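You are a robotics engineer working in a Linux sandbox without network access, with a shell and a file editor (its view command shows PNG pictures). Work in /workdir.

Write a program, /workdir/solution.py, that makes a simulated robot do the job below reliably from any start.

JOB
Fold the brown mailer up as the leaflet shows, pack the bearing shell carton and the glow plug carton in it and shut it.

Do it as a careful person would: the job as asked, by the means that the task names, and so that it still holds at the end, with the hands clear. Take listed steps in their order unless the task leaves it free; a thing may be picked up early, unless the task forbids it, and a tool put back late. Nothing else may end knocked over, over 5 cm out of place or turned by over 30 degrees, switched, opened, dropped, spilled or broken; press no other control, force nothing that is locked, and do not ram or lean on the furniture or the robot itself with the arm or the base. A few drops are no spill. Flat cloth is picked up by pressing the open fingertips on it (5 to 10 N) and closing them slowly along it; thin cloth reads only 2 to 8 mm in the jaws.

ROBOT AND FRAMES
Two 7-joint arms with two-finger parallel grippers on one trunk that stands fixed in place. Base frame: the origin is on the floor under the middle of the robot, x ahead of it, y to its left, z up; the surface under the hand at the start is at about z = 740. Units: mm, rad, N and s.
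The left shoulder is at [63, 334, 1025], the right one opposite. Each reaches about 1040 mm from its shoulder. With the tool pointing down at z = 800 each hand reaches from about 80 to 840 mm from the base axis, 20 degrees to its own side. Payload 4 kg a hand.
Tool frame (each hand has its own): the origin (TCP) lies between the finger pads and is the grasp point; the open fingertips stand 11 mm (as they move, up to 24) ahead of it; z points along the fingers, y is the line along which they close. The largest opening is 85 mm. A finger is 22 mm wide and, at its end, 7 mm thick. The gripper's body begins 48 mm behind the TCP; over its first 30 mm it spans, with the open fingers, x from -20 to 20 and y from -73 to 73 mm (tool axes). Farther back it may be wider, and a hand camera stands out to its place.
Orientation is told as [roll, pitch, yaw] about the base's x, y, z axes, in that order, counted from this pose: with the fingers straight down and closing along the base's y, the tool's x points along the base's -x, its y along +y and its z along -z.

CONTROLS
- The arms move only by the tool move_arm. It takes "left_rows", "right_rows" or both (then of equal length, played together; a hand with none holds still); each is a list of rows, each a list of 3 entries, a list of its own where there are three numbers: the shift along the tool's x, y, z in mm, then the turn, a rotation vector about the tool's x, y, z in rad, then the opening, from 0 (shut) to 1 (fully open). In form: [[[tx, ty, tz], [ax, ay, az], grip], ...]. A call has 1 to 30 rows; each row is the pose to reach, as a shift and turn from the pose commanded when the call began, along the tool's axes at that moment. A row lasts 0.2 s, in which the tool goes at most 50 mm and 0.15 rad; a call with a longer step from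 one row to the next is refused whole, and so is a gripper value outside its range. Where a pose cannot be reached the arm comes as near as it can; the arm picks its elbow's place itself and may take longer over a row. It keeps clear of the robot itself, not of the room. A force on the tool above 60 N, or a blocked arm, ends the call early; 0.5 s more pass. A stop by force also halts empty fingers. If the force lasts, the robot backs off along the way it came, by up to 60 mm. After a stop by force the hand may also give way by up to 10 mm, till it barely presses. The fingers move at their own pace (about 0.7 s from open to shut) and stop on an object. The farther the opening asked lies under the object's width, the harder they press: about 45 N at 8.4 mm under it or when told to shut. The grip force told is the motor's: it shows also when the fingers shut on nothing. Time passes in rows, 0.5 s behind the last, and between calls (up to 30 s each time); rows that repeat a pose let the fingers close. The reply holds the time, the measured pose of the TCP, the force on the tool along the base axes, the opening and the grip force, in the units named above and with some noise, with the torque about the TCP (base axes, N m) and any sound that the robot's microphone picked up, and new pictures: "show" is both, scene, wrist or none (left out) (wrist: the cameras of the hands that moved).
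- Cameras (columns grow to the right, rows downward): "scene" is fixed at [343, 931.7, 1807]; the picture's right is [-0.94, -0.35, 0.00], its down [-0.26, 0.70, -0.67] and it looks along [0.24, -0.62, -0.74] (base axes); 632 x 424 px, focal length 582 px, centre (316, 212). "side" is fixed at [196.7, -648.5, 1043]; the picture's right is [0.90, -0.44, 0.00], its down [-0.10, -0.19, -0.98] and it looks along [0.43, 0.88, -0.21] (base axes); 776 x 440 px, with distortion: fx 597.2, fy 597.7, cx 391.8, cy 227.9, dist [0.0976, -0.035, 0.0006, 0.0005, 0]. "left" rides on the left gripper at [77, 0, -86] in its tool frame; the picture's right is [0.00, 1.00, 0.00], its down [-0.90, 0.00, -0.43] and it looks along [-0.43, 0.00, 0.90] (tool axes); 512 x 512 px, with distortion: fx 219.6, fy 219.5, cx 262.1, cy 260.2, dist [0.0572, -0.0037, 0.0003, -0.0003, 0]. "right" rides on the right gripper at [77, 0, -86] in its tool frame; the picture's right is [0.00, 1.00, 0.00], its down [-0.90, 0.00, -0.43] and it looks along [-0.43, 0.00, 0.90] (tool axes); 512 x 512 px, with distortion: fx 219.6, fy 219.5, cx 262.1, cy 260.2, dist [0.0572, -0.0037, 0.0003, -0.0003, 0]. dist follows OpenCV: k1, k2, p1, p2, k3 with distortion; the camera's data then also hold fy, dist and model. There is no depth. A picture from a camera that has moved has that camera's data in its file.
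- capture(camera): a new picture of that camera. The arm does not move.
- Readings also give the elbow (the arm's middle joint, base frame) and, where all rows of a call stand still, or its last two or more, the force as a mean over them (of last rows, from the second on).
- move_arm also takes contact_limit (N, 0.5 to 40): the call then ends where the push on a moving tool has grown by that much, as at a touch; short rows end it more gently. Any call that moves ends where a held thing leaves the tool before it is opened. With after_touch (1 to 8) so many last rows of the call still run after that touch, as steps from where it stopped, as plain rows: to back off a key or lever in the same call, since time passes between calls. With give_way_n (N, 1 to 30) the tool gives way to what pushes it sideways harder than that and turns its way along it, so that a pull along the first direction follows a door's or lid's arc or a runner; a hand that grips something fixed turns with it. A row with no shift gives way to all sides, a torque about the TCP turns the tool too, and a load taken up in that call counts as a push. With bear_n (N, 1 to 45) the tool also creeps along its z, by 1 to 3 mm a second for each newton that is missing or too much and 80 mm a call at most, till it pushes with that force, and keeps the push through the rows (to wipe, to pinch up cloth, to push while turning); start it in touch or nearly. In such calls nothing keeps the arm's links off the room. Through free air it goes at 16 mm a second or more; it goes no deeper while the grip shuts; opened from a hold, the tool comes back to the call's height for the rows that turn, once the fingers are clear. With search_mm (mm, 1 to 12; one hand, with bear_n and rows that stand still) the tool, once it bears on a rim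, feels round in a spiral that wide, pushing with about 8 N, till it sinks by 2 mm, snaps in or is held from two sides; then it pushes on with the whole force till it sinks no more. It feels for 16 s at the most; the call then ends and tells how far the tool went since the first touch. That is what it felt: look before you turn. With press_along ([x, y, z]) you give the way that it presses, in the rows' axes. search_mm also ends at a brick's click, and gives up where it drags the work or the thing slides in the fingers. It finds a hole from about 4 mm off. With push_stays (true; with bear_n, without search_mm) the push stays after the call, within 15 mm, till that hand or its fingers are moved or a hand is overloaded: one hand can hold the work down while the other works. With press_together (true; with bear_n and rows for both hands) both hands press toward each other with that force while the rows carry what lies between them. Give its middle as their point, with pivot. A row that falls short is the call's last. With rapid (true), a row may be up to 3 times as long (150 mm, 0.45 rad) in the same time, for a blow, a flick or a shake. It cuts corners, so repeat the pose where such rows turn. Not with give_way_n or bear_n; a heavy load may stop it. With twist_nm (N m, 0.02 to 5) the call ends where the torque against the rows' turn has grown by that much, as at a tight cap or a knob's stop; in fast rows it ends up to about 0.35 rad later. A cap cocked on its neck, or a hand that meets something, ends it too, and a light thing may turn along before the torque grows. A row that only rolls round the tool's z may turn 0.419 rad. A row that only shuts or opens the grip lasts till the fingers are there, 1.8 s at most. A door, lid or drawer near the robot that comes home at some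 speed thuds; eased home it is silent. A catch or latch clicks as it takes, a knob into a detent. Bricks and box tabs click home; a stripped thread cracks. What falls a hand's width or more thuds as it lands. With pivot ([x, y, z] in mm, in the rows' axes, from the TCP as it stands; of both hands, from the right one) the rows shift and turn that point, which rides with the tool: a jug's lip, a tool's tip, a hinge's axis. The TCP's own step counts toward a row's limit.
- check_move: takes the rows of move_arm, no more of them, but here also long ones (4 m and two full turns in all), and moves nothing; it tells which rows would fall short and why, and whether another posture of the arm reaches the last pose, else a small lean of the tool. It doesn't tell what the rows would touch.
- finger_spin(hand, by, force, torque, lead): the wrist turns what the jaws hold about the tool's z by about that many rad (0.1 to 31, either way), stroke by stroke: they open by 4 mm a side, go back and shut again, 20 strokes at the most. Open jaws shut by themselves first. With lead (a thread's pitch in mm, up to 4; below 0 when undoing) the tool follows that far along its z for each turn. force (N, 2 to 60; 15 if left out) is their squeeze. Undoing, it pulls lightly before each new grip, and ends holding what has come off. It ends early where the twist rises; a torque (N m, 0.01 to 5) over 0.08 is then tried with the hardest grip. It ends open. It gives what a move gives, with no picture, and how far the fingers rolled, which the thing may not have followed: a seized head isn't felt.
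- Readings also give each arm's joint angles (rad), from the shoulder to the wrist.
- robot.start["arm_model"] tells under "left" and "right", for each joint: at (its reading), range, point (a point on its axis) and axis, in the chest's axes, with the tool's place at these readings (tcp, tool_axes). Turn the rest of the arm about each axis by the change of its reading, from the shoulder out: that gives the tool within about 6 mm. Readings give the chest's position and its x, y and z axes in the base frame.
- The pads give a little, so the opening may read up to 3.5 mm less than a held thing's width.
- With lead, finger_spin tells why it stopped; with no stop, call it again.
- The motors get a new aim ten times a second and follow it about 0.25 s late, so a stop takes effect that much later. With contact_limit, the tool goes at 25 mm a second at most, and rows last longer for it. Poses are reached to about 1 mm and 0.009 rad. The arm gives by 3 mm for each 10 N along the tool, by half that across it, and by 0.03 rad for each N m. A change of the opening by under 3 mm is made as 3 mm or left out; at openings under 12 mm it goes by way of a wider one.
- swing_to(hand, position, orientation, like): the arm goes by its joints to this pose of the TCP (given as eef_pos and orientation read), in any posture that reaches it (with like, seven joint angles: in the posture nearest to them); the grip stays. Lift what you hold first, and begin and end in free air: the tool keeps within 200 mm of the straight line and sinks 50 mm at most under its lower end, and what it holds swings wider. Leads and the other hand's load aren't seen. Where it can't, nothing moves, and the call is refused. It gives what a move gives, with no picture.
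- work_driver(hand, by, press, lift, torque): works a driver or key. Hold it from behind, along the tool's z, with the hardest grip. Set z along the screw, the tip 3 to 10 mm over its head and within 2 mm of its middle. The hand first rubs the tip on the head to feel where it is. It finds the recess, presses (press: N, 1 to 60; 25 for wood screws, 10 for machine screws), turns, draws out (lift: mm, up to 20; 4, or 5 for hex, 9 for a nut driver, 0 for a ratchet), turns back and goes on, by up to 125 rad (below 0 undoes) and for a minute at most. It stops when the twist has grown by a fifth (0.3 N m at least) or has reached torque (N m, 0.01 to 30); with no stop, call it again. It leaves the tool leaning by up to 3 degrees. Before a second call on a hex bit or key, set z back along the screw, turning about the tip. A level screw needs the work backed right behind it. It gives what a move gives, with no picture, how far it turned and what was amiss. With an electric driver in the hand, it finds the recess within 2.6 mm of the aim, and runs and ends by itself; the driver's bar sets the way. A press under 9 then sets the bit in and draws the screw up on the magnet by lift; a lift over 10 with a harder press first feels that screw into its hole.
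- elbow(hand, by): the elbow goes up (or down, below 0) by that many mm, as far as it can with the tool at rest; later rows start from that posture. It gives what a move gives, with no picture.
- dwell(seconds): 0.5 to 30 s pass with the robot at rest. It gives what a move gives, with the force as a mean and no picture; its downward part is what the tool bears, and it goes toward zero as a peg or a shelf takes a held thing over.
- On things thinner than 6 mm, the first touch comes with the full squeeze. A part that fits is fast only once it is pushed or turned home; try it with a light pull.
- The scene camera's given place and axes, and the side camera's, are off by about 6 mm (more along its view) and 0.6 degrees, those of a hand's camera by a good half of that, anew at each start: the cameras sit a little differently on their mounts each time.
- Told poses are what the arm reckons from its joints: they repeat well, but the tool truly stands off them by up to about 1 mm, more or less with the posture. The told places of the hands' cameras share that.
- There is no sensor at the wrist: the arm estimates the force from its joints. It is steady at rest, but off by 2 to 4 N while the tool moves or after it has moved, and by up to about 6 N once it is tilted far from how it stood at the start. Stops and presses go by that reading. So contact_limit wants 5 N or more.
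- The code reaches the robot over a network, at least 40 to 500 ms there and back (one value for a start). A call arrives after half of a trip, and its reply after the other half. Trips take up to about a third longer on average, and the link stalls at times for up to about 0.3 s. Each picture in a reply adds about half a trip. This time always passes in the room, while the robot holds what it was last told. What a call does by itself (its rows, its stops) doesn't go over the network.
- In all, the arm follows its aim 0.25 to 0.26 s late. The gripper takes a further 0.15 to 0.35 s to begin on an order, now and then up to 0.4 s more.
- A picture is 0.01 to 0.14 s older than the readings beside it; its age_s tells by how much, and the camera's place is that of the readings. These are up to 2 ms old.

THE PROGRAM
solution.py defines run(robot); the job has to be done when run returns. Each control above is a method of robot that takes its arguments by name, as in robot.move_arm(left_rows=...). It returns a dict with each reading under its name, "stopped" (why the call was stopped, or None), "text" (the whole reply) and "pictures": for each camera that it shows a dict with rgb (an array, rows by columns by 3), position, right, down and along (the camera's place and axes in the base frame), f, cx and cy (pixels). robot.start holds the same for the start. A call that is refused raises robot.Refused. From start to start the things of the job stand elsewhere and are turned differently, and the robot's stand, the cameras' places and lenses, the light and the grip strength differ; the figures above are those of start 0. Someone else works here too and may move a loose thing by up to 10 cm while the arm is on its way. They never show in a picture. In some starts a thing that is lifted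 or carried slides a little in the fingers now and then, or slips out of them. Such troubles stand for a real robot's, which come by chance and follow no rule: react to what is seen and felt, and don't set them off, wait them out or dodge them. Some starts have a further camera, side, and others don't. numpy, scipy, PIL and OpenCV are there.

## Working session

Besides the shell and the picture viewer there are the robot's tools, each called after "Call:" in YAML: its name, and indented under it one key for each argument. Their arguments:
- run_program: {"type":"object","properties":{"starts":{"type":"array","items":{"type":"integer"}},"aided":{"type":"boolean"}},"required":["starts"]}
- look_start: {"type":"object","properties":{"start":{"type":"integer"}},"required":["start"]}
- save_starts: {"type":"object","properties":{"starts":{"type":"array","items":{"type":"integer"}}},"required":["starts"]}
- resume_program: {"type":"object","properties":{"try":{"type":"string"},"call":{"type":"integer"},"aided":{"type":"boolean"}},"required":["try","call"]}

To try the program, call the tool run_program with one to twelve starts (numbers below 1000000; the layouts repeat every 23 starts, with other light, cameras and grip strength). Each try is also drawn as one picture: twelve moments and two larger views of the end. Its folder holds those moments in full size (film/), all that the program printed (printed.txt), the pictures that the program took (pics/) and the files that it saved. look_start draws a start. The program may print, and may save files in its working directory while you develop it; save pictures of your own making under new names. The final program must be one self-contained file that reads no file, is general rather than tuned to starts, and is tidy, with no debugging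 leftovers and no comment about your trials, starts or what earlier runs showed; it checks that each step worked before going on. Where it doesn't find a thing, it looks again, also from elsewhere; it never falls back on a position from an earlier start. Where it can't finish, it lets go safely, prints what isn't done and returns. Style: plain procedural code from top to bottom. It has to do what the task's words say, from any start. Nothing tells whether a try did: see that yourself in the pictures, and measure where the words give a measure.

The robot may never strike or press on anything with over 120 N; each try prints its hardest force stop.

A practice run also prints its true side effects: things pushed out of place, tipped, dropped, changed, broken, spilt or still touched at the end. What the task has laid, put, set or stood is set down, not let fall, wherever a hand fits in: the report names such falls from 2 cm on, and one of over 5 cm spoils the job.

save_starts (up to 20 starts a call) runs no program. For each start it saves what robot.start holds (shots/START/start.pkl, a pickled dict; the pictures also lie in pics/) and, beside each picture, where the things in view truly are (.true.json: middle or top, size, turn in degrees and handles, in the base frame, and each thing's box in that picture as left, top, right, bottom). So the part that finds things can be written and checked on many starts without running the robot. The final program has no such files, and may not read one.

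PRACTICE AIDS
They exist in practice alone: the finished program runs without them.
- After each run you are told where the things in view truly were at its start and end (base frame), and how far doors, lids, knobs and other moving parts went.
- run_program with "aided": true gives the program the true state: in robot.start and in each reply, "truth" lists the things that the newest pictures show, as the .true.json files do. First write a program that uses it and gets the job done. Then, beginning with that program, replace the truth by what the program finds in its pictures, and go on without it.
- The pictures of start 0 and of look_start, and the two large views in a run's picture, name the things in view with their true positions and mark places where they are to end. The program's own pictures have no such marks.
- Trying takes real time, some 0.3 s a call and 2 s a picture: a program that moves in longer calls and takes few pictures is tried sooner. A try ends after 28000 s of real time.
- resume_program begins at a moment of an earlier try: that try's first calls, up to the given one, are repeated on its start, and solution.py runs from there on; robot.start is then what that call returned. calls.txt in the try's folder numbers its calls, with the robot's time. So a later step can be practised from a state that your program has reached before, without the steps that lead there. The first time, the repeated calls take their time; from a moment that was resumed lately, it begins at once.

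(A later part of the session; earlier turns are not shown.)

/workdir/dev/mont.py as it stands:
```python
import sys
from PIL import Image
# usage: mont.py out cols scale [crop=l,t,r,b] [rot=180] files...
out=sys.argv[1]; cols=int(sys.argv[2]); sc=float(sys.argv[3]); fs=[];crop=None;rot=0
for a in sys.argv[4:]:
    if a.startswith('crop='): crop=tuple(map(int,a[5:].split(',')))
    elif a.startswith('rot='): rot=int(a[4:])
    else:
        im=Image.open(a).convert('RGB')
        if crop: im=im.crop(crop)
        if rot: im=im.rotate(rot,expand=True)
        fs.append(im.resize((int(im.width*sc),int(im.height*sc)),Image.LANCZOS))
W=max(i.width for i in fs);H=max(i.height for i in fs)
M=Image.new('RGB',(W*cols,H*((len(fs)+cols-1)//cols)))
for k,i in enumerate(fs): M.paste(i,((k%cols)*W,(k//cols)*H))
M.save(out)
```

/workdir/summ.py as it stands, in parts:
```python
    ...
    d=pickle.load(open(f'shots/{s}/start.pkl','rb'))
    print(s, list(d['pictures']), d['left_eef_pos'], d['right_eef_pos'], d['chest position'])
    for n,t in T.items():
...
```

```bash
cd /workdir; grep "^{" runs/004_start8/printed.txt | cut -c1-260; ls runs/004_start8/pics/*.png | tr '\n' ' '; cat > dev/cam.py <<'E'
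import numpy as np, json, cv2
def load(f):
    c=json.load(open(f.replace('.png','.json'))); c['rgb']=cv2.imread(f)[:,:,::-1].copy(); return c
def project(c,P):
    P=np.asarray(P,float)-np.array(c['position']); z=P@np.array(c['along']); x=P@np.array(c['right'])/z; y=P@np.array(c['down'])/z
    if 'dist' in c:
        k1,k2,p1,p2,k3=c['dist']; r=x*x+y*y; s=1+k1*r+k2*r*r+k3*r**3
        x,y=x*s+2*p1*x*y+p2*(r+2*x*x),y*s+p1*(r+2*y*y)+2*p2*x*y
    return np.stack([c['cx']+c['f']*x,c['cy']+c.get('fy',c['f'])*y],-1),z
def ortho(c,o,u,v,ur,vr,s):
    U,V=np.meshgrid(np.arange(ur[0],ur[1],1/s),np.arange(vr[1],vr[0],-1/s))
    P=np.array(o)+U[...,None]*np.array(u)+V[...,None]*np.array(v)
    q,z=project(c,P); q[z<10]=-99
    return cv2.remap(c['rgb'],q[...,0].astype('f4'),q[...,1].astype('f4'),cv2.INTER_CUBIC),q
E
python3 - <<'E'
import sys; sys.path.insert(0,'dev')
from cam import *
import glob,math
fs=sorted(glob.glob('runs/004_start8/pics/0*_left.png'))[1:13]
a=math.radians(-90.3); u=np.array([math.cos(a),math.sin(a),0]); v=np.array([-u[1],u[0],0])
best=None
for f in fs:
    c=load(f); im,q=ortho(c,[567,105.7,743],u,v,(-260,260),(-150,340),3)
    w=np.hypot(q[...,0]-256,(q[...,1]-200))+np.where(q[...,1]>295,1e4,0)+np.where(q[...,1]<0,1e4,0)+(c['position'][2]-910)*1.0
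    if best is None: best=w;M=im
    else:
        k=w<best; M[k]=im[k]; best[k]=w[k]
M=M.copy()
for x in range(-250,260,50):
    cv2.line(M,((x+260)*3,0),((x+260)*3,12),(255,255,255)); cv2.putText(M,str(x),((x+260)*3-10,26),0,.45,(255,255,255))
for y in range(-150,340,50):
    cv2.line(M,(0,(340-y)*3),(12,(340-y)*3),(255,255,255)); cv2.putText(M,str(y),(14,(340-y)*3+4),0,.45,(255,255,255))
cv2.imwrite('pics/a.png',M[:,:,::-1])
E
```

```text
{'name': 'brown mailer', 'centre': [567.0, 106.0, 741.0], 'size': [206.0, 128.0, 3.0], 'yaw': -90.0, 'tilt': 0, 'foot_top_z': [740.0, 743.0]}
{'name': 'brown mailer inside', 'top': [571.0, 106.0, 743.0], 'size': [162.0, 101.0], 'yaw': -90.0}
{'name': 'brown mailer left outer wall', 'centre': [568.0, 243.0, 741.0], 'moves': 'turns', 'axis': [1.0, -0.01, 0.0], 'pivot': [567.0, 209.0, 741.0], 'now': 0.0, 'shut_open': [90.0, 0.0]}
{'name': 'brown mailer left back ear', 'centre': [664.0, 234.0, 741.0], 'handles': [[660.0, 257.0, 741.0]], 'moves': 'turns', 'axis': [1.0, -0.01, 0.0], 'pivot': [666.0, 205.0, 741.0], 'now': 0.0, 'shut_open': [90.0, 0.0]}
{'name': 'brown mailer left wall top', 'centre': [568.0, 281.0, 741.0], 'moves': 'turns', 'axis': [1.0, -0.01, 0.0], 'pivot': [568.0, 277.0, 741.0], 'now': 0.0, 'shut_open': [90.0, 0.0]}
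{'name': 'brown mailer back wall', 'centre': [665.0, 105.0, 741.0], 'moves': 'turns', 'axis': [-0.01, -1.0, 0.0], 'pivot': [631.0, 106.0, 741.0], 'now': -0.0, 'shut_open': [90.0, 0.0]}
{'name': 'brown mailer left inner wall', 'centre': [568.0, 318.0, 741.0], 'handles': [[568.0, 343.0, 741.0]], 'moves': 'turns', 'axis': [1.0, -0.01, 0.0], 'pivot': [568.0, 284.0, 741.0], 'now': 0.0, 'shut_open': [90.0, 0.0]}
{'name': 'brown mailer left front ear', 'centre': [471.0, 235.0, 741.0], 'handles': [[475.0, 258.0, 741.0]], 'moves': 'turns', 'axis': [1.0, -0.01, 0.0], 'pivot': [469.0, 206.0, 741.0], 'now': -0.0, 'shut_open': [90.0, 0.0]}
{'name': 'brown mailer front wall', 'centre': [469.0, 106.0, 741.0], 'moves': 'turns', 'axis': [0.01, 1.0, 0.0], 'pivot': [503.0, 106.0, 741.0], 'now': 0.0, 'shut_open': [90.0, 0.0]}
{'name': 'brown mailer left lid wing', 'centre': [763.0, 222.0, 741.0], 'handles': [[776.0, 248.0, 741.0]], 'moves': 'turns', 'axis': [1.0, -0.01, 0.0], 'pivot': [760.0, 197.0, 741.0], 'now': 0.0, 'shut_open': [90.0, 0.0]}
{'name': 'brown mailer lid', 'centre': [761.0, 105.0, 741.0], 'moves': 'turns', 'axis': [-0.01, -1.0, 0.0], 'pivot': [699.0, 105.0, 741.0], 'now': -0.0, 'shut_open': [90.0, 0.0]}
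{'name': 'brown mailer right outer wall', 'centre': [566.0, -32.0, 741.0], 'moves': 'turns', 'axis': [-1.0, 0.01, 0.0], 'pivot': [566.0, 3.0, 741.0], 'now': 0.0, 'shut_open': [90.0, 0.0]}
{'name': 'brown mailer right back ear', 'centre': [663.0, -23.0, 741.0], 'handles': [[659.0, -46.0, 741.0]], 'moves': 'turns', 'axis': [-1.0, 0.01, 0.0], 'pivot': [665.0, 6.0, 741.0], 'now': 0.0, 'shut_open': [90.0, 0.0]}
{'name': 'brown mailer right front ear', 'centre': [470.0, -22.0, 741.0], 'handles': [[473.0, -45.0, 741.0]], 'moves': 'turns', 'axis': [-1.0, 0.01, 0.0], 'pivot': [468.0, 7.0, 741.0], 'now': -0.0, 'shut_open': [90.0, 0.0]}
{'name': 'brown mailer tuck flap', 'centre': [854.0, 105.0, 741.0], 'handles': [[877.0, 104.0, 741.0]], 'moves': 'turns', 'axis': [-0.01, -1.0, 0.0], 'pivot': [824.0, 105.0, 741.0], 'now': -0.0, 'shut_open': [90.0, 0.0]}
{'name': 'brown mailer right wall top', 'centre': [566.0, -69.0, 741.0], 'moves': 'turns', 'axis': [-1.0, 0.01, 0.0], 'pivot': [566.0, -65.0, 741.0], 'now': 0.0, 'shut_open': [90.0, 0.0]}
{'name': 'brown mailer right inner wall', 'centre': [566.0, -106.0, 741.0], 'handles': [[566.0, -131.0, 741.0]], 'moves': 'turns', 'axis': [-1.0, 0.01, 0.0], 'pivot': [566.0, -72.0, 741.0], 'now': 0.0, 'shut_open': [90.0, 0.0]}
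{'name': 'brown mailer right lid wing', 'centre': [762.0, -13.0, 741.0], 'handles': [[775.0, -38.0, 741.0]], 'moves': 'turns', 'axis': [-1.0, 0.01, 0.0], 'pivot': [759.0, 13.0, 741.0], 'now': 0.0, 'shut_open': [90.0, 0.0]}
runs/004_start8/pics/000_left.png runs/004_start8/pics/000_right.png runs/004_start8/pics/000_scene.png runs/004_start8/pics/000_side.png runs/004_start8/pics/002_left.png runs/004_start8/pics/003_left.png runs/004_start8/pics/005_left.png runs/004_start8/pics/006_left.png runs/004_start8/pics/007_left.png runs/004_start8/pics/009_left.png runs/004_start8/pics/010_left.png runs/004_start8/pics/011_left.png runs/004_start8/pics/013_left.png runs/004_start8/pics/014_left.png runs/004_start8/pics/015_left.png runs/004_start8/pics/016_left.png runs/004_start8/pics/022_left.png runs/004_start8/pics/026_left.png runs/004_start8/pics/030_left.png runs/004_start8/pics/034_left.png runs/004_start8/pics/038_left.png runs/004_start8/pics/042_left.png 
```

View /workdir/pics/a.png

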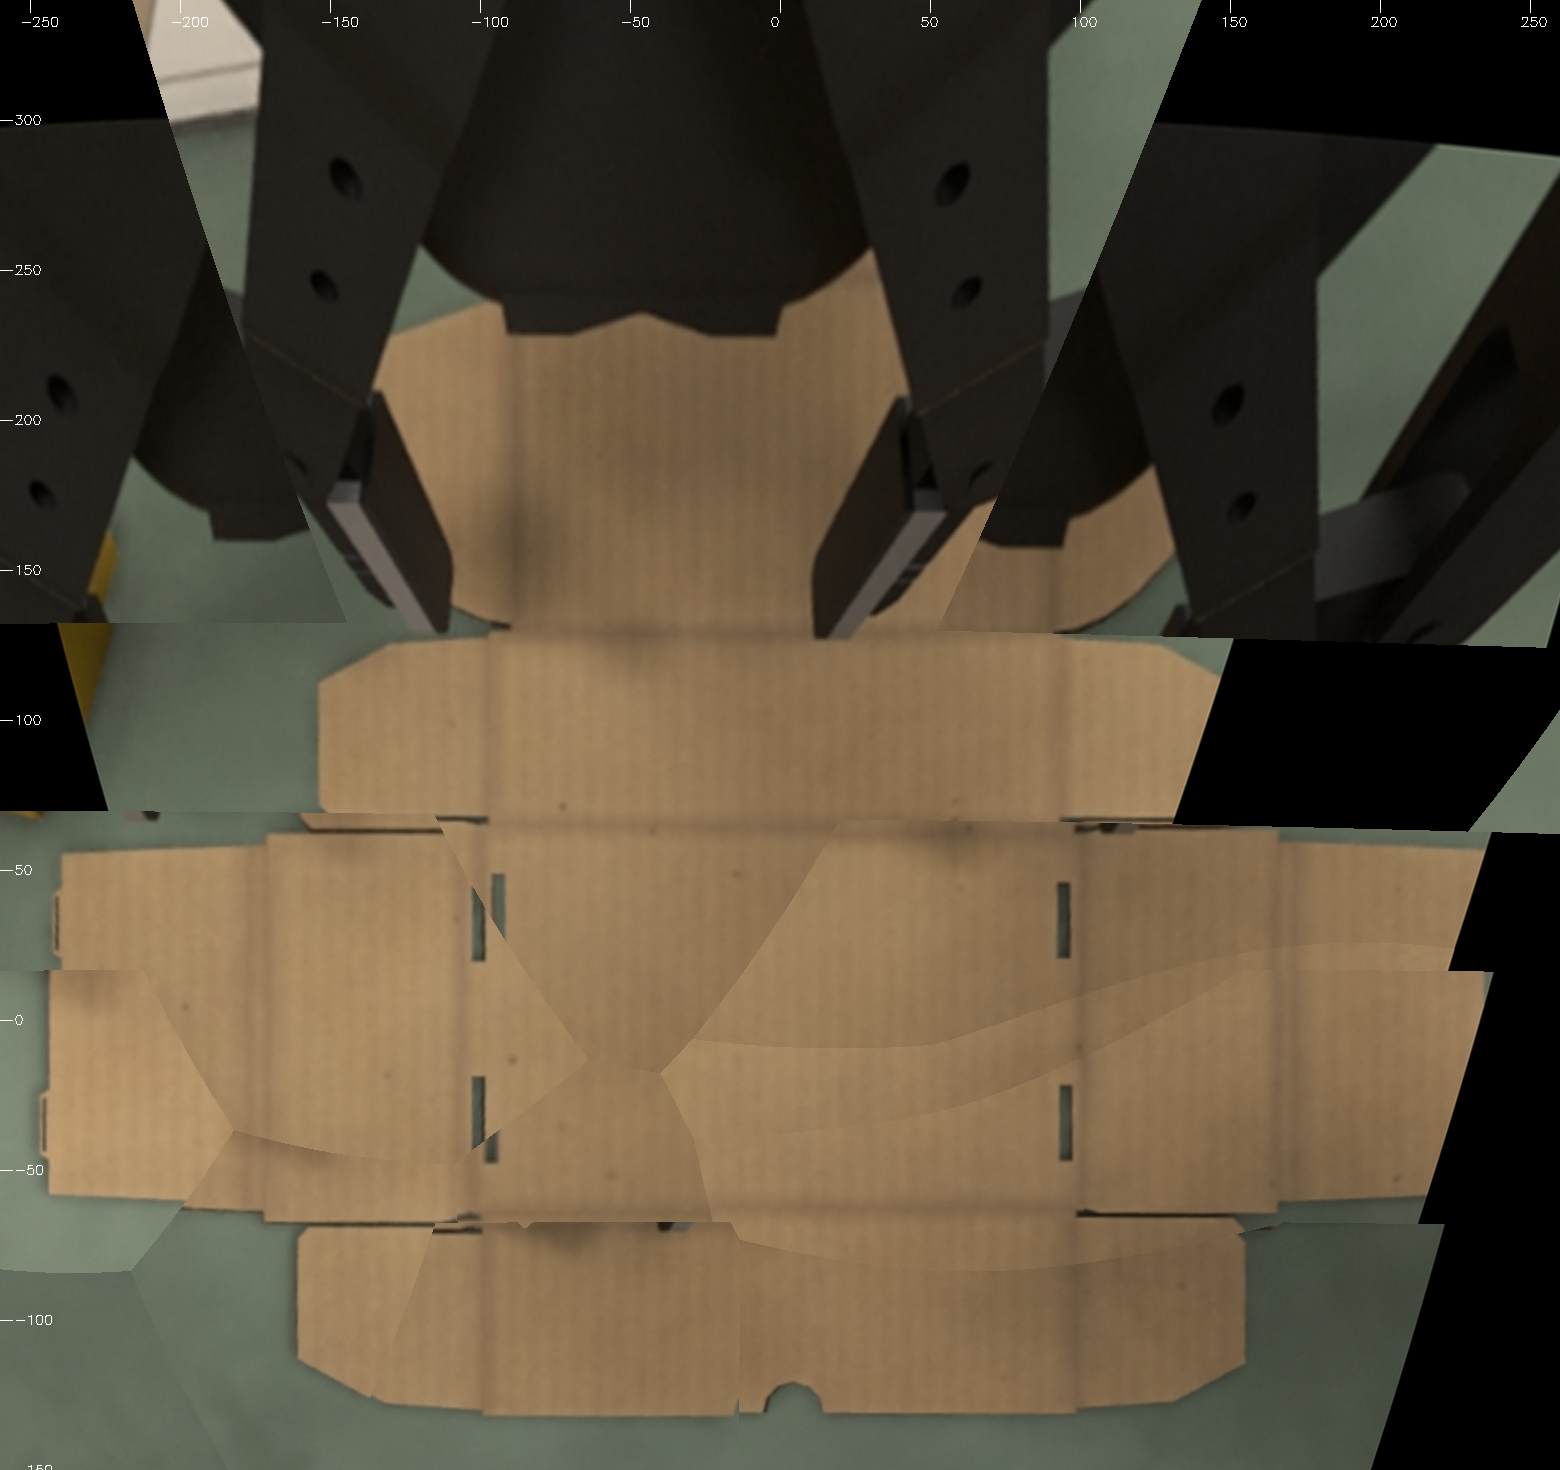

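```bash
cd /workdir; for f in runs/004_start8/pics/0*_left.json; do python3 -c "
import json,sys
c=json.load(open('$f'));print('$f'[-13:],c['position'],c['along'],c['right'])"; done; cat runs/004_start8/calls.txt | tr '\n' ';'; grep -v "^{" runs/004_start8/printed.txt | grep -v "^left_\|^right_\|^chest\|^t:" | sort | uniq -c; python3 dev/mont.py pics/a.png 4 0.75 runs/004_start8/film/*.png
```

```text
000_left.json [394.6, 352.9, 1123.7] [0.4316, -0.0008, -0.9021] [-0.0008, 1.0, -0.0013]
002_left.json [538.5, 198.2, 1146.6] [0.1953, 0.0009, -0.9808] [-0.001, 1.0, 0.0007]
003_left.json [505.5, 198.6, 969.9] [0.2261, -0.005, -0.9741] [0.0002, 1.0, -0.0051]
005_left.json [517.5, 347.0, 892.0] [0.2649, -0.0003, -0.9643] [0.0007, 1.0, -0.0001]
006_left.json [439.3, 348.6, 879.0] [0.2641, -0.0005, -0.9645] [0.0005, 1.0, -0.0004]
007_left.json [438.7, 198.6, 879.0] [0.2642, -0.0008, -0.9645] [0.0003, 1.0, -0.0008]
009_left.json [438.5, 47.9, 879.0] [0.2637, 0.0036, -0.9646] [0.0006, 1.0, 0.0039]
010_left.json [516.7, 47.4, 891.0] [0.2646, -0.0012, -0.9643] [-0.0003, 1.0, -0.0014]
011_left.json [553.4, 57.0, 896.7] [0.2653, 0.0018, -0.9642] [0.0078, 1.0, 0.004]
013_left.json [560.9, 59.8, 898.7] [0.2756, -0.007, -0.9612] [0.0173, 0.9998, -0.0023]
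014_left.json [622.5, 160.3, 907.8] [0.2744, -0.0163, -0.9615] [0.0224, 0.9997, -0.0107]
015_left.json [565.1, 260.7, 897.4] [0.2752, -0.0168, -0.9613] [0.0219, 0.9997, -0.0113]
016_left.json [467.1, 282.8, 881.3] [0.2759, -0.0159, -0.961] [0.0219, 0.9997, -0.0102]
022_left.json [129.1, 410.4, 1000.1] [0.6011, -0.085, -0.7947] [0.0833, 0.9955, -0.0435]
026_left.json [129.2, 410.7, 1000.2] [0.6005, -0.0853, -0.7951] [0.0836, 0.9955, -0.0437]
030_left.json [129.2, 410.6, 1000.2] [0.6005, -0.0853, -0.7951] [0.0836, 0.9955, -0.0437]
034_left.json [129.2, 410.7, 1000.2] [0.6005, -0.0852, -0.7951] [0.0835, 0.9955, -0.0437]
038_left.json [129.2, 410.7, 1000.2] [0.6005, -0.0853, -0.7951] [0.0836, 0.9955, -0.0437]
042_left.json [129.2, 410.6, 1000.2] [0.6005, -0.0853, -0.7951] [0.0836, 0.9955, -0.0437]
1 2.6 s move_arm;2 4.6 s move_arm;3 6.3 s move_arm;4 8.9 s move_arm;5 11.0 s move_arm;6 13.4 s move_arm;7 15.2 s move_arm;8 17.3 s move_arm;9 19.2 s move_arm;10 20.3 s move_arm;11 22.1 s move_arm;12 23.8 s move_arm;13 25.5 s move_arm;14 28.9 s move_arm;15 32.2 s move_arm;16 34.0 s dwell;17 35.3 s move_arm;18 39.6 s move_arm;19 41.3 s dwell;20 42.3 s move_arm;21 46.5 s move_arm;22 48.2 s dwell;23 49.2 s move_arm;24 52.7 s move_arm;25 54.5 s dwell;26 55.5 s move_arm;27 58.8 s move_arm;28 60.6 s dwell;29 61.6 s move_arm;30 65.8 s move_arm;31 67.6 s dwell;32 68.6 s move_arm;      1 left hand out of reach, approached as far as the arm can: row 1 (row 1: joint 4 at its end (1 is at the shoulder); short by 7.0 mm and 0.052 rad)
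      6 left joints allow a turn about the tool's z of: [4.887, -0.175]
```

View /workdir/runs/004_start8/film.png

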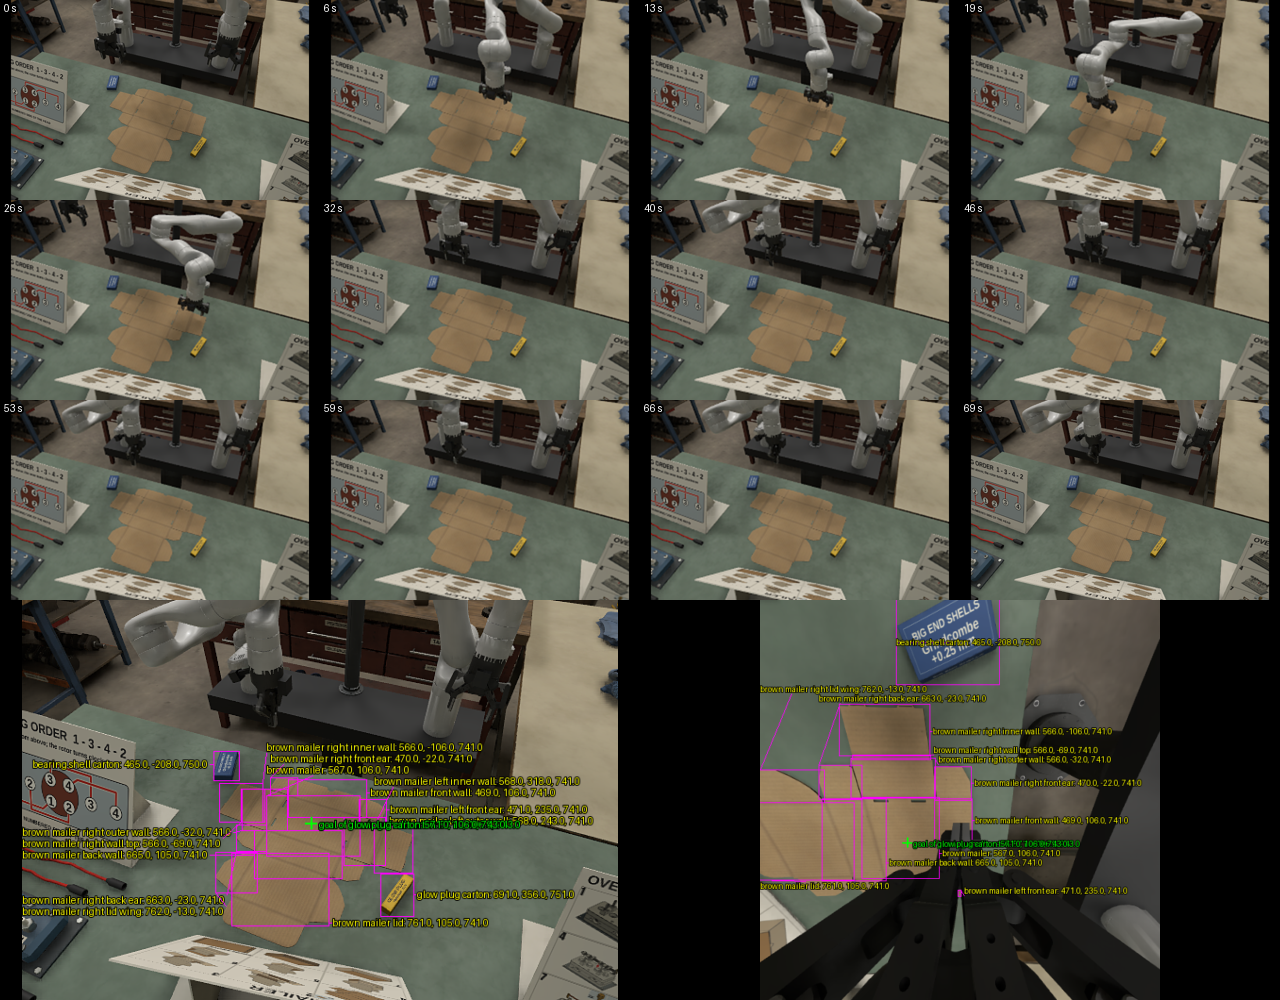

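```bash
cd /workdir; cat > dev/lib0.py <<'E'
import numpy as np, math, json, pickle, cv2
from scipy.spatial.transform import Rotation as Rot
R0=np.diag([-1.,1,-1]); Z=np.array([0,0,1.])
def R_of(o): return Rot.from_euler('xyz',o).as_matrix()@R0
def o_of(R): return Rot.from_matrix(R@R0.T).as_euler('xyz')
def unit(v):
    v=np.array(v,float); return v/np.linalg.norm(v)
def frame(z,y):
    z=unit(z); y=np.array(y,float); y=unit(y-z*(y@z)); return np.column_stack([np.cross(y,z),y,z])
def rot(ax,deg): return Rot.from_rotvec(unit(ax)*math.radians(deg)).as_matrix()
S={'T':{},'n':0}
LOG=open('log.txt','w')
def log(*a): print(*a,file=LOG,flush=True)
STD=('t:','left_','right_','chest ','left joints allow','right joints allow')
def note(r,what):
    S['last']=r; S['n']+=1
    for t in r.get('truth') or []: S['T'][t['name'].replace('brown mailer ','')]=t
    log(f"#{S['n']} {what} t={r['t']} stopped={r['stopped']}", '|'.join(l for l in r['text'].split('\n') if not l.startswith(STD)))
    for h in ('left','right'):
        if h in what or 'both' in what: log('    ',h[0],r[h+'_eef_pos'],r[h+'_orientation'],'F',r[h+'_force'],'gap',r[h+'_finger_gap'],'q',r[h+'_joint angles'])
    return r
def init(robot):
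    S['robot']=robot; note(robot.start,'start both'); S['n']=0
    for h in('left','right'):
        sync(h); S[h+'g']=min(1,robot.start[h+'_finger_gap']/85)
def sync(h):
    r=S['last']; S[h]=(np.array(r[h+'_eef_pos']),R_of(r[h+'_orientation']))
def interp(a,b,step=45,turn=0.14):
    rv=Rot.from_matrix(a[1].T@b[1]).as_rotvec()
    n=max(1,math.ceil(max(np.linalg.norm(b[0]-a[0])/step,np.linalg.norm(rv)/turn)))
    return [(a[0]+(b[0]-a[0])*k/n,a[1]@Rot.from_rotvec(rv*k/n).as_matrix()) for k in range(1,n+1)]
def rows(h,poses,g):
    p0,Ra=S[h]
    return [[(Ra.T@(p-p0)).tolist(),Rot.from_matrix(Ra.T@R).as_rotvec().tolist(),g] for p,R in poses]
def play(h,P,g=None,show=None,**kw):
    if g is None: g=S[h+'g']
    S[h+'g']=g
    while P:
        c,P=P[:30],P[30:]
        a={h+'_rows':rows(h,c,g)}
        if show and not P: a['show']=show
        r=note(S['robot'].move_arm(**a,**kw),f'move {h} to {np.round(c[-1][0],1)} {kw}')
        S[h]=c[-1]
        if r['stopped'] or 'out of reach' in r['text'] or np.linalg.norm(r[h+'_eef_pos']-c[-1][0])>12:
            sync(h); break
    return r
def go(h,p,R=None,g=None,step=45,**kw):
    if R is None: R=S[h][1]
    return play(h,interp(S[h],(np.array(p,float),R),step),g,**kw)
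def dwell(s): return note(S['robot'].dwell(seconds=s),'dwell both')
def cap(c): return note(S['robot'].capture(camera=c),'capture '+c)
def campose(c,target,right):
    al=unit(np.array(target,float)-c); ri=np.array(right,float); ri=unit(ri-al*(ri@al)); dn=np.cross(al,ri)
    Ct=np.column_stack([[0,1,0],unit([-.9,0,-.43]),unit([-.43,0,.9])])
    R=np.column_stack([ri,dn,al])@Ct.T
    return np.array(c)-R@np.array([77,0,-86.]),R
def angles(): return {k:round(t['now']) for k,t in S['T'].items() if 'now' in t}
E
cat > dev/e2.py <<'E'
def run(robot):
    init(robot)
    m=S['T']['brown mailer']; c=np.array(m['centre']); a=math.radians(m['yaw']); u=np.array([math.cos(a),math.sin(a),0]); v=np.array([-u[1],u[0],0])
    go('right',[400,-400,1050])
    for du,dv,d in [(0,60,420),(0,0,250),(-150,0,170),(-150,-80,170),(0,-80,170),(150,-80,170),(150,0,170),(120,120,170),(100,220,170),(0,280,170),(-100,220,170),(-120,120,170)]:
        tg=c+u*du+v*dv
        p,R=campose(tg+Z*d-v*d*.3,tg,-u)
        r=go('left',p,R,1.0,show='wrist')
    # gripper portraits
    go('left',[450,350,1000],R0)
    p,R=campose([300,50,1000],[600,50,1000],[0,1,0])
    r=go('left',[450,200,1000],R_of([-1.0,0,0]),1.0)
    for g in (1.0,0.0):
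      for yaw in (0,math.pi/2):
        go('right',[480,-50,850],R_of([0,0,yaw]),g)
        dwell(1)
        cap('left')
E
cat dev/lib0.py dev/e2.py > solution.py
```

```text
(no output)
```

Call:
run_program:
  starts: [8]
  aided: true

```text
start 8: the program crashed; ended at 35 s after 18 calls; force stops 0; side effects: none; picture: runs/005_start8/film.png
truly, at the start (base frame, mm): brown mailer middle [567.0, 106.0, 741.0], turned -90.0 degrees; bearing shell carton middle [465.0, -208.0, 750.0], turned -160.0 degrees; brown mailer inside top [571.0, 106.0, 743.0], turned -90.0 degrees; glow plug carton middle [691.0, 356.0, 751.0], turned 164.0 degrees; brown mailer right inner wall middle [566.0, -106.0, 741.0], turned to 0.0 degrees (shut 90.0, open 0.0); brown mailer right wall top middle [566.0, -69.0, 741.0], turned to 0.0 degrees (shut 90.0, open 0.0); brown mailer right outer wall middle [566.0, -32.0, 741.0], turned to 0.0 degrees (shut 90.0, open 0.0); brown mailer right front ear middle [470.0, -22.0, 741.0], turned to -0.0 degrees (shut 90.0, open 0.0); brown mailer right back ear middle [663.0, -23.0, 741.0], turned to 0.0 degrees (shut 90.0, open 0.0); brown mailer left inner wall middle [568.0, 318.0, 741.0], turned to 0.0 degrees (shut 90.0, open 0.0); brown mailer left front ear middle [471.0, 235.0, 741.0], turned to -0.0 degrees (shut 90.0, open 0.0); brown mailer left wall top middle [568.0, 281.0, 741.0], turned to 0.0 degrees (shut 90.0, open 0.0); brown mailer left outer wall middle [568.0, 243.0, 741.0], turned to 0.0 degrees (shut 90.0, open 0.0); brown mailer front wall middle [469.0, 106.0, 741.0], turned to 0.0 degrees (shut 90.0, open 0.0); brown mailer right lid wing middle [762.0, -13.0, 741.0], turned to 0.0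 degrees (shut 90.0, open 0.0); brown mailer back wall middle [665.0, 105.0, 741.0], turned to -0.0 degrees (shut 90.0, open 0.0)
truly, at the end (base frame, mm): brown mailer middle [567.0, 106.0, 741.0], turned -90.0 degrees; bearing shell carton middle [465.0, -208.0, 750.0], turned -160.0 degrees; brown mailer inside top [571.0, 106.0, 743.0], turned -90.0 degrees; glow plug carton middle [691.0, 356.0, 751.0], turned 164.0 degrees; brown mailer right front ear middle [470.0, -22.0, 741.0], turned to -0.0 degrees (shut 90.0, open 0.0); brown mailer right wall top middle [566.0, -69.0, 741.0], turned to 0.0 degrees (shut 90.0, open 0.0); brown mailer right outer wall middle [566.0, -32.0, 741.0], turned to 0.0 degrees (shut 90.0, open 0.0); brown mailer right inner wall middle [566.0, -106.0, 741.0], turned to 0.0 degrees (shut 90.0, open 0.0); brown mailer front wall middle [469.0, 106.0, 741.0], turned to 0.0 degrees (shut 90.0, open 0.0); brown mailer right back ear middle [663.0, -23.0, 741.0], turned to 0.0 degrees (shut 90.0, open 0.0); brown mailer left front ear middle [471.0, 235.0, 741.0], turned to -0.0 degrees (shut 90.0, open 0.0); brown mailer back wall middle [665.0, 105.0, 741.0], turned to -0.0 degrees (shut 90.0, open 0.0); brown mailer left outer wall middle [568.0, 243.0, 741.0], turned to 0.0 degrees (shut 90.0, open 0.0); brown mailer left wall top middle [568.0, 281.0, 741.0], turned to 0.0 degrees (shut 90.0, open 0.0); brown mailer right lid wing middle [762.0, -13.0, 741.0], turned to 0.0 degrees (shut 90.0, open 0.0); brown mailer left inner wall middle [568.0, 318.0, 741.0], turned to 0.0 degrees (shut 90.0, open 0.0)
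truly, parts that move: brown mailer right inner wall turns from 90 (shut) to 0 (open) degrees: 0 at the start, 0 to 0 on the way, 0 at the end; brown mailer right wall top turns from 90 (shut) to 0 (open) degrees: 0 at the start, 0 to 0 on the way, 0 at the end; brown mailer right outer wall turns from 90 (shut) to 0 (open) degrees: 0 at the start, 0 to 0 on the way, 0 at the end; brown mailer right front ear turns from 90 (shut) to 0 (open) degrees: -0 at the start, -0 to -0 on the way, -0 at the end; brown mailer right back ear turns from 90 (shut) to 0 (open) degrees: 0 at the start, 0 to 0 on the way, 0 at the end; brown mailer left inner wall turns from 90 (shut) to 0 (open) degrees: 0 at the start, 0 to 0 on the way, 0 at the end; brown mailer left front ear turns from 90 (shut) to 0 (open) degrees: -0 at the start, -0 to -0 on the way, -0 at the end; brown mailer left wall top turns from 90 (shut) to 0 (open) degrees: 0 at the start, 0 to 0 on the way, 0 at the end
Traceback (most recent call last):
  File "solution.py", line 74, in run
    cap('left')
    ~~~^^^^^^^^
  File "solution.py", line 51, in cap
    def cap(c): return note(S['robot'].capture(camera=c),'capture '+c)
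                       ~~~~^^^^^^^^^^^^^^^^^^^^^^^^^^^^^^^^^^^^^^^^^^^
  File "solution.py", line 18, in note
    log(f"#{S['n']} {what} t={r['t']} stopped={r['stopped']}", '|'.join(l for l in r['text'].split('\n') if not l.startswith(STD)))
                              ~^^^^^
KeyError: 't'
```

```bash
cd /workdir; ls runs/005_start8; cut -c1-300 runs/005_start8/log.txt | head -24
```

```text
calls.txt
film
film.png
log.txt
pics
printed.txt
solution.py
#1 start both t=0.0 stopped=None 
     l [471.2, 352.7, 1039.1] [-0.002, -0.002, 0.0] F [0.0, 0.0, 0.0] gap 85.1 q [0.805, 0.468, 1.312, 1.606, -0.459, 1.422, -2.592]
     r [527.9, -128.5, 984.2] [0.0, 0.0, -0.002] F [0.0, 0.0, 0.0] gap 85.1 q [0.047, 0.606, -0.632, 1.339, 0.356, 1.309, 2.456]
#1 move right to [ 400. -400. 1050.] {} t=2.6 stopped=None 
     r [400.0, -399.5, 1050.5] [0.002, -0.002, 0.0] F [0.2, 0.1, 0.5] gap 85.1 q [-1.148, 0.269, -1.18, 1.71, 0.255, 1.333, 3.063]
#2 move left to [ 563.9  106.  1064.2] {} t=5.0 stopped=None left hand out of reach, approached as far as the arm can: row 6 (row 6: joint 6, 7 at its end (1 is at the shoulder); short by 8.0 mm and 0.0 rad)
     l [560.5, 113.1, 1062.0] [0.002, 0.149, -0.003] F [-0.7, -0.1, -0.3] gap 85.1 q [0.792, 0.932, 1.424, 0.813, -0.983, 2.049, -3.06]
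#3 move left to [554.9 106.  894.2] {} t=6.7 stopped=None 
     l [555.7, 105.9, 894.0] [-0.004, 0.153, 0.0] F [-0.8, 2.0, 0.4] gap 85.1 q [0.923, 1.11, 1.381, 1.215, -1.04, 1.717, -2.894]
#4 move left to [578.9 256.  814.2] {} t=8.5 stopped=None 
     l [579.2, 255.9, 813.3] [-0.007, 0.153, 0.0] F [-0.4, 0.9, 1.0] gap 85.1 q [0.696, 1.204, 1.335, 1.374, -1.08, 1.559, -2.545]
#5 move left to [498.9 256.  814.2] {} t=9.9 stopped=None 
     l [499.2, 255.6, 814.2] [-0.003, 0.15, 0.0] F [-0.5, 0.5, -0.9] gap 85.1 q [0.85, 1.14, 1.384, 1.698, -1.054, 1.461, -2.4]
#6 move left to [498.9 106.  814.2] {} t=11.7 stopped=None 
     l [499.8, 104.6, 814.3] [0.002, 0.153, 0.002] F [-1.8, 0.8, -1.1] gap 85.1 q [1.065, 1.183, 1.368, 1.518, -1.108, 1.546, -2.768]
#7 move left to [498.9 -44.  814.2] {} t=14.0 stopped=None left hand out of reach, approached as far as the arm can: row 4 (row 4: joint 7 at its end (1 is at the shoulder); short by 18.0 mm and 0.0 rad)
     l [499.8, -26.9, 814.4] [0.001, 0.15, 0.002] F [-2.7, -0.4, 0.0] gap 85.1 q [1.161, 1.48, 1.777, 1.225, -1.541, 1.944, -3.065]
#8 move left to [578.9 -44.  814.2] {} t=15.1 stopped=None left hand out of reach, approached as far as the arm can: row 1 (row 1: joint 7 at its end (1 is at the shoulder); short by 39.0 mm and 0.0 rad)
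     l [500.9, -26.5, 815.2] [0.0, 0.15, 0.002] F [-2.1, -0.2, -0.5] gap 85.1 q [1.161, 1.464, 1.751, 1.222, -1.518, 1.925, -3.065]
#9 move left to [698.9 -14.  814.2] {} t=16.2 stopped=None left hand out of reach, approached as far as the arm can: row 1 (row 1: joint 7 at its end (1 is at the shoulder); short by 30.0 mm and 0.0 rad)
     l [509.4, -25.1, 814.4] [-0.007, 0.147, -0.009] F [-1.0, 0.5, -0.1] gap 85.1 q [1.141, 1.461, 1.742, 1.201, -1.524, 1.916, -3.058]
#10 move left to [798.9   6.  814.2] {} t=17.4 stopped=None left hand out of reach, approached as far as the arm can: row 1 (row 1: joint 7 at its end (1 is at the shoulder); short by 39.0 mm and 0.0 rad)
     l [512.7, -24.7, 814.4] [-0.007, 0.147, -0.009] F [-0.4, 0.3, 0.7] gap 85.1 q [1.134, 1.436, 1.696, 1.189, -1.489, 1.885, -3.063]
#11 move left to [858.9 106.  814.2] {} t=18.5 stopped=None left hand out of reach, approached as far as the arm can: row 1 (row 1: joint 7 at its end (1 is at the shoulder); short by 31.0 mm and 0.0 rad)
```

```bash
cd /workdir; cat >> dev/lib0.py <<'E'
def rodr(a,t):
    K=np.array([[0,-a[2],a[1]],[a[2],0,-a[0]],[-a[1],a[0],0]]); return np.eye(3)+math.sin(t)*K+(1-math.cos(t))*K@K
def fk(M,q):
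    R=np.eye(3); t=np.array([0,0,1024.8]); pts=[];axs=[]
    for a,p,d in zip(M['axis'],M['point'],np.array(q)-M['at']):
        a=unit(a);p=np.array(p); pts.append(R@p+t); axs.append(R@a)
        Q=rodr(a,d); t=t+R@(p-Q@p); R=R@Q
    return R@np.array(M['tcp'])+t, R@np.array(M['tool_axes']).T, np.array(pts), np.array(axs)
def ik(M,p,R,q,pref=None,it=80):
    q=np.array(q,float); lo,hi=np.array(M['range']).T
    for k in range(it):
        tp,tR,pts,axs=fk(M,q)
        e=np.r_[(p-tp)/400,Rot.from_matrix(R@tR.T).as_rotvec()]
        J=np.vstack([np.cross(axs,tp-pts).T/400,axs.T])
        Ji=J.T@np.linalg.inv(J@J.T+1e-4*np.eye(6)); d=Ji@e
        if pref is not None and k<it-10: d+=(np.eye(7)-Ji@J)@((pref-q)*[1,1,1,0,.5,.5,.1]*.3)
        q=np.clip(q+d*min(1,.3/(abs(d).max()+1e-9)),lo+.02,hi-.02)
    return q,np.linalg.norm(e)*400
def posture(h,p,R):
    M=S['robot'].start['arm_model'][h]; best=None; lo,hi=np.array(M['range']).T
    for q7 in (-2,0,2):
        pref=np.array([.3,.7,0,1.3,0,1.2,0])
        q,e=ik(M,np.array(p,float),R,[.3,.7,0,1.3,0,1.2,q7],pref)
        c=e+abs(q[6])*.1
        if best is None or c<best[0]: best=(c,q)
    return best[1]
def swing(h,p,R):
    q=posture(h,p,R)
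    r=note(S['robot'].swing_to(hand=h,position=list(map(float,p)),orientation=o_of(R).tolist(),like=q.tolist()),f'swing {h} like {q.round(2)}'); sync(h); return r
def mframe():
    m=S['T']['brown mailer']; a=m['yaw']+90; S['mR']=rot(Z,a); S['mo']=np.array([m['centre'][0],m['centre'][1],740.])
def W(p): return S['mo']+S['mR']@np.array(p,float)
def tipz(g): return 11+math.sqrt(57.5**2-(37-42.5*(1-g))**2)-44
def tip(p,z,x,g=0):
    z=unit(z); R=S['mR']@frame(z,np.cross(z,x)); return W(p)-R[:,2]*tipz(g),R
E
python3 - <<'E'
s=open('/workdir/dev/lib0.py').read()
s=s.replace("""    S['last']=r; S['n']+=1
""","""    S['n']+=1
    if 't' in r: S['last']=r
""").replace("t={r['t']}","t={r.get('t')}").replace("if h in what or 'both' in what:","if 't' in r and (h in what or 'both' in what):")
open('/workdir/dev/lib0.py','w').write(s)
E
cat > dev/e3.py <<'E'
def run(robot):
    init(robot); mframe()
    zl=[0.1,-0.45,-1]; xl=[1,0,0]
    swing('left',*tip([30,60,200],zl,xl))
    zr=[0,0.15,-1]; xr=[-1,0,0]; xr=[1,0,0]
    swing('right',*tip([-145,-50,200],zr,xr))
    go('left',*tip([30,60,20],zl,xl),g=0); dwell(1)
    go('left',*tip([30,60,-5],zl,xl),step=5,contact_limit=6); sync('left')
    go('left',*S['left'],bear_n=12,push_stays=True); dwell(1)
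    zr=[0.3,0.15,-1]
    go('right',*tip([-152,-50,20],zr,xr),g=0); dwell(1)
    go('right',*tip([-152,-50,-5],zr,xr),step=5,contact_limit=6); dwell(1)
    cap('scene'); cap('side'); cap('right')
    print(angles())
E
cat dev/lib0.py dev/e3.py > solution.py
```

```text
(no output)
```

Call:
run_program:
  starts: [6]
  aided: true

```text
start 6: the program ran to its end; ended at 33 s after 14 calls; force stops 0; side effects: spares is still touched; picture: runs/006_start6/film.png
truly, at the start (base frame, mm): brown mailer middle [501.0, 14.0, 741.0], turned -104.0 degrees; bearing shell carton middle [423.0, -357.0, 750.0], turned 4.0 degrees; brown mailer inside top [505.0, 13.0, 743.0], turned -104.0 degrees; glow plug carton middle [567.0, 432.0, 751.0], turned -157.0 degrees; brown mailer left inner wall middle [554.0, 219.0, 741.0], turned to 0.0 degrees (shut 90.0, open 0.0); brown mailer left wall top middle [545.0, 184.0, 741.0], turned to 0.0 degrees (shut 90.0, open 0.0); brown mailer left front ear middle [440.0, 163.0, 741.0], turned to -0.0 degrees (shut 90.0, open 0.0); brown mailer left outer wall middle [536.0, 147.0, 741.0], turned to 0.0 degrees (shut 90.0, open 0.0); brown mailer right wall top middle [458.0, -155.0, 741.0], turned to 0.0 degrees (shut 90.0, open 0.0); brown mailer right outer wall middle [467.0, -119.0, 741.0], turned to 0.0 degrees (shut 90.0, open 0.0); brown mailer right inner wall middle [448.0, -191.0, 741.0], turned to 0.0 degrees (shut 90.0, open 0.0); brown mailer right front ear middle [376.0, -86.0, 741.0], turned to -0.0 degrees (shut 90.0, open 0.0); brown mailer right back ear middle [563.0, -135.0, 741.0], turned to 0.0 degrees (shut 90.0, open 0.0); brown mailer left back ear middle [627.0, 115.0,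 741.0], turned to 0.0 degrees (shut 90.0, open 0.0); brown mailer front wall middle [407.0, 39.0, 741.0], turned to 0.0 degrees (shut 90.0, open 0.0); brown mailer back wall middle [596.0, -10.0, 741.0], turned to -0.0 degrees (shut 90.0, open 0.0)
truly, at the end (base frame, mm): brown mailer middle [502.0, 13.0, 741.0], turned -104.0 degrees; bearing shell carton middle [423.0, -357.0, 750.0], turned 4.0 degrees; brown mailer inside top [506.0, 12.0, 743.0], turned -104.0 degrees; glow plug carton middle [567.0, 432.0, 751.0], turned -157.0 degrees; brown mailer left outer wall middle [536.0, 147.0, 742.0], turned to 0.0 degrees (shut 90.0, open 0.0); brown mailer front wall middle [407.0, 38.0, 742.0], turned to 0.0 degrees (shut 90.0, open 0.0); brown mailer left back ear middle [628.0, 114.0, 742.0], turned to 0.0 degrees (shut 90.0, open 0.0); brown mailer right front ear middle [376.0, -87.0, 742.0], turned to 0.0 degrees (shut 90.0, open 0.0); brown mailer back wall middle [597.0, -11.0, 741.0], turned to 0.0 degrees (shut 90.0, open 0.0); brown mailer left wall top middle [546.0, 183.0, 742.0], turned to -0.0 degrees (shut 90.0, open 0.0); brown mailer left front ear middle [440.0, 162.0, 742.0], turned to 0.0 degrees (shut 90.0, open 0.0); brown mailer left inner wall middle [555.0, 218.0, 742.0], turned to -0.0 degrees (shut 90.0, open 0.0); brown mailer left lid wing middle [720.0, 78.0, 742.0], turned to 0.0 degrees (shut 90.0, open 0.0); brown mailer lid middle [690.0, -35.0, 741.0], turned to -0.0 degrees (shut 90.0, open 0.0); brown mailer right outer wall middle [467.0, -120.0, 742.0], turned to 0.0 degrees (shut 90.0, open 0.0); brown mailer right wall top middle [458.0, -156.0, 742.0], turned to 0.0 degrees (shut 90.0, open 0.0)
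truly, parts that move: brown mailer left inner wall turns from 90 (shut) to 0 (open) degrees: 0 at the start, 0 to 0 on the way, -0 at the end; brown mailer left wall top turns from 90 (shut) to 0 (open) degrees: 0 at the start, 0 to 0 on the way, -0 at the end; brown mailer left front ear turns from 90 (shut) to 0 (open) degrees: -0 at the start, -0 to -0 on the way, 0 at the end; brown mailer left outer wall turns from 90 (shut) to 0 (open) degrees: 0 at the start, 0 to 0 on the way, 0 at the end; brown mailer right wall top turns from 90 (shut) to 0 (open) degrees: 0 at the start, 0 to 0 on the way, 0 at the end; brown mailer right outer wall turns from 90 (shut) to 0 (open) degrees: 0 at the start, 0 to 0 on the way, 0 at the end; brown mailer right inner wall turns from 90 (shut) to 0 (open) degrees: 0 at the start, 0 to 0 on the way, 0 at the end; brown mailer right front ear turns from 90 (shut) to 0 (open) degrees: -0 at the start, -0 to -0 on the way, 0 at the end
{'left inner wall': 0, 'left wall top': 0, 'left front ear': 0, 'left outer wall': 0, 'right wall top': 0, 'right outer wall': 0, 'right inner wall': 0, 'right front ear': 0, 'right back ear': 0, 'left back ear': 0, 'front wall': 0, 'back wall': 0, 'left lid wing': 0, 'lid': 0}
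```

```bash
cd /workdir; d=$(ls -d runs/* | tail -1); cut -c1-330 $d/log.txt; ls $d/pics/*.png
```

```text
#1 start both t=0.0 stopped=None 
     l [496.2, 221.9, 1024.1] [0.0, 0.0, 0.0] F [0.0, 0.0, 0.0] gap 85.1 q [-0.452, 0.642, -1.234, 1.464, 0.606, 1.457, 2.358]
     r [440.0, -133.7, 1044.0] [0.0, 0.0, -0.004] F [0.0, 0.0, 0.0] gap 85.1 q [0.024, 0.363, -0.644, 1.497, 0.22, 1.354, 2.456]
#1 swing left like [ 0.2   0.56 -0.07  1.47 -0.44  1.05  0.17] t=7.2 stopped=None 
     l [544.5, 75.5, 962.2] [0.426, 0.082, 2.934] F [0.5, 1.8, -2.1] gap 85.1 q [0.188, 0.56, -0.098, 1.471, -0.428, 1.047, 0.162]
#2 swing right like [ 0.62  0.31 -0.23  1.79 -0.    0.92 -1.08] t=18.2 stopped=None 
     r [347.6, -3.2, 964.0] [-0.15, -0.001, 2.895] F [-1.5, -0.2, 2.0] gap 85.1 q [0.618, 0.309, -0.225, 1.792, -0.007, 0.916, -1.07]
#3 move left to [544.9  75.1 782. ] {} t=19.9 stopped=None 
     l [546.0, 75.7, 781.8] [0.424, 0.082, 2.936] F [2.3, 1.0, -0.3] gap 0.0 q [0.15, 0.838, -0.155, 1.641, -0.529, 0.637, 0.396]
#4 dwell both t=21.5 stopped=None 
     l [545.7, 74.9, 781.9] [0.424, 0.082, 2.936] F [2.4, 1.1, -0.6] gap 0.0 q [0.154, 0.838, -0.155, 1.641, -0.529, 0.637, 0.394]
     r [347.4, -2.9, 964.1] [-0.15, -0.001, 2.897] F [-1.5, 0.0, 2.3] gap 85.1 q [0.62, 0.309, -0.225, 1.791, -0.005, 0.918, -1.07]
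#5 move left to [544.9  75.1 757. ] {'contact_limit': 6} t=23.2 stopped=stopped in row 5 (left hand): the force on the tool changed by as much as was asked; the commanded pose now lies on the row's line, as far along as the tool got stopped in row 5 (left hand): the force on the tool changed by as much as was asked; the commande
     l [545.9, 74.9, 767.1] [0.424, 0.082, 2.936] F [1.3, 1.1, 1.4] gap 0.0 q [0.147, 0.867, -0.166, 1.642, -0.532, 0.607, 0.412]
#6 move left to [545.9  74.9 767.1] {'bear_n': 12, 'push_stays': True} t=24.0 stopped=None 
     l [546.1, 74.5, 766.3] [0.422, 0.084, 2.936] F [0.5, 4.4, 6.2] gap 0.0 q [0.148, 0.869, -0.166, 1.644, -0.532, 0.602, 0.41]
#7 dwell both t=25.7 stopped=None 
     l [546.3, 74.3, 765.9] [0.422, 0.082, 2.936] F [-0.8, 5.7, 11.2] gap 0.0 q [0.148, 0.871, -0.164, 1.641, -0.532, 0.606, 0.41]
     r [347.2, -2.9, 964.2] [-0.15, 0.0, 2.897] F [-1.0, 0.3, 2.0] gap 85.1 q [0.62, 0.309, -0.225, 1.791, -0.005, 0.918, -1.07]
#8 move right to [3.339e+02 6.000e-01 7.830e+02] {} t=27.4 stopped=None 
     r [333.8, 0.7, 783.1] [-0.155, 0.286, 2.855] F [-1.4, -1.3, 1.3] gap 0.0 q [1.251, 0.621, 0.281, 2.162, 0.442, 0.169, -1.73]
#9 dwell both t=29.1 stopped=None 
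     l [546.3, 74.2, 765.9] [0.422, 0.082, 2.936] F [-0.8, 5.3, 11.2] gap 0.0 q [0.148, 0.871, -0.166, 1.641, -0.532, 0.606, 0.41]
     r [333.9, 1.0, 783.2] [-0.155, 0.286, 2.855] F [-1.4, -1.8, 0.5] gap 0.0 q [1.255, 0.621, 0.284, 2.162, 0.442, 0.169, -1.731]
#10 move right to [3.339e+02 6.000e-01 7.580e+02] {'contact_limit': 6} t=30.7 stopped=stopped in row 5 (right hand): the force on the tool changed by as much as was asked; the commanded pose now lies on the row's line, as far along as the tool got stopped in row 5 (right hand): the force on the tool changed by as much as was ask
     r [333.6, 1.4, 766.5] [-0.155, 0.286, 2.855] F [-1.3, 0.0, 2.3] gap 0.0 q [1.272, 0.67, 0.309, 2.169, 0.435, 0.113, -1.738]
#11 dwell both t=32.4 stopped=None 
     l [546.4, 74.1, 765.9] [0.422, 0.082, 2.936] F [-0.6, 5.4, 11.2] gap 0.0 q [0.148, 0.871, -0.166, 1.641, -0.532, 0.606, 0.41]
     r [333.5, 1.4, 766.5] [-0.155, 0.286, 2.855] F [-1.2, 0.0, 2.2] gap 0.0 q [1.272, 0.67, 0.309, 2.169, 0.435, 0.113, -1.74]
#12 capture scene t=None stopped=None taken
#13 capture side t=None stopped=None taken
#14 capture right t=None stopped=None taken
runs/006_start6/pics/000_left.png
runs/006_start6/pics/000_right.png
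runs/006_start6/pics/000_scene.png
runs/006_start6/pics/000_side.png
runs/006_start6/pics/016_scene.png
runs/006_start6/pics/017_side.png
runs/006_start6/pics/018_right.png
```

```bash
cd /workdir; d=$(ls -d runs/* | tail -1); python3 dev/mont.py pics/a.png 2 1.2 $d/pics/016_scene.png $d/pics/017_side.png
```

```text
(no output)
```

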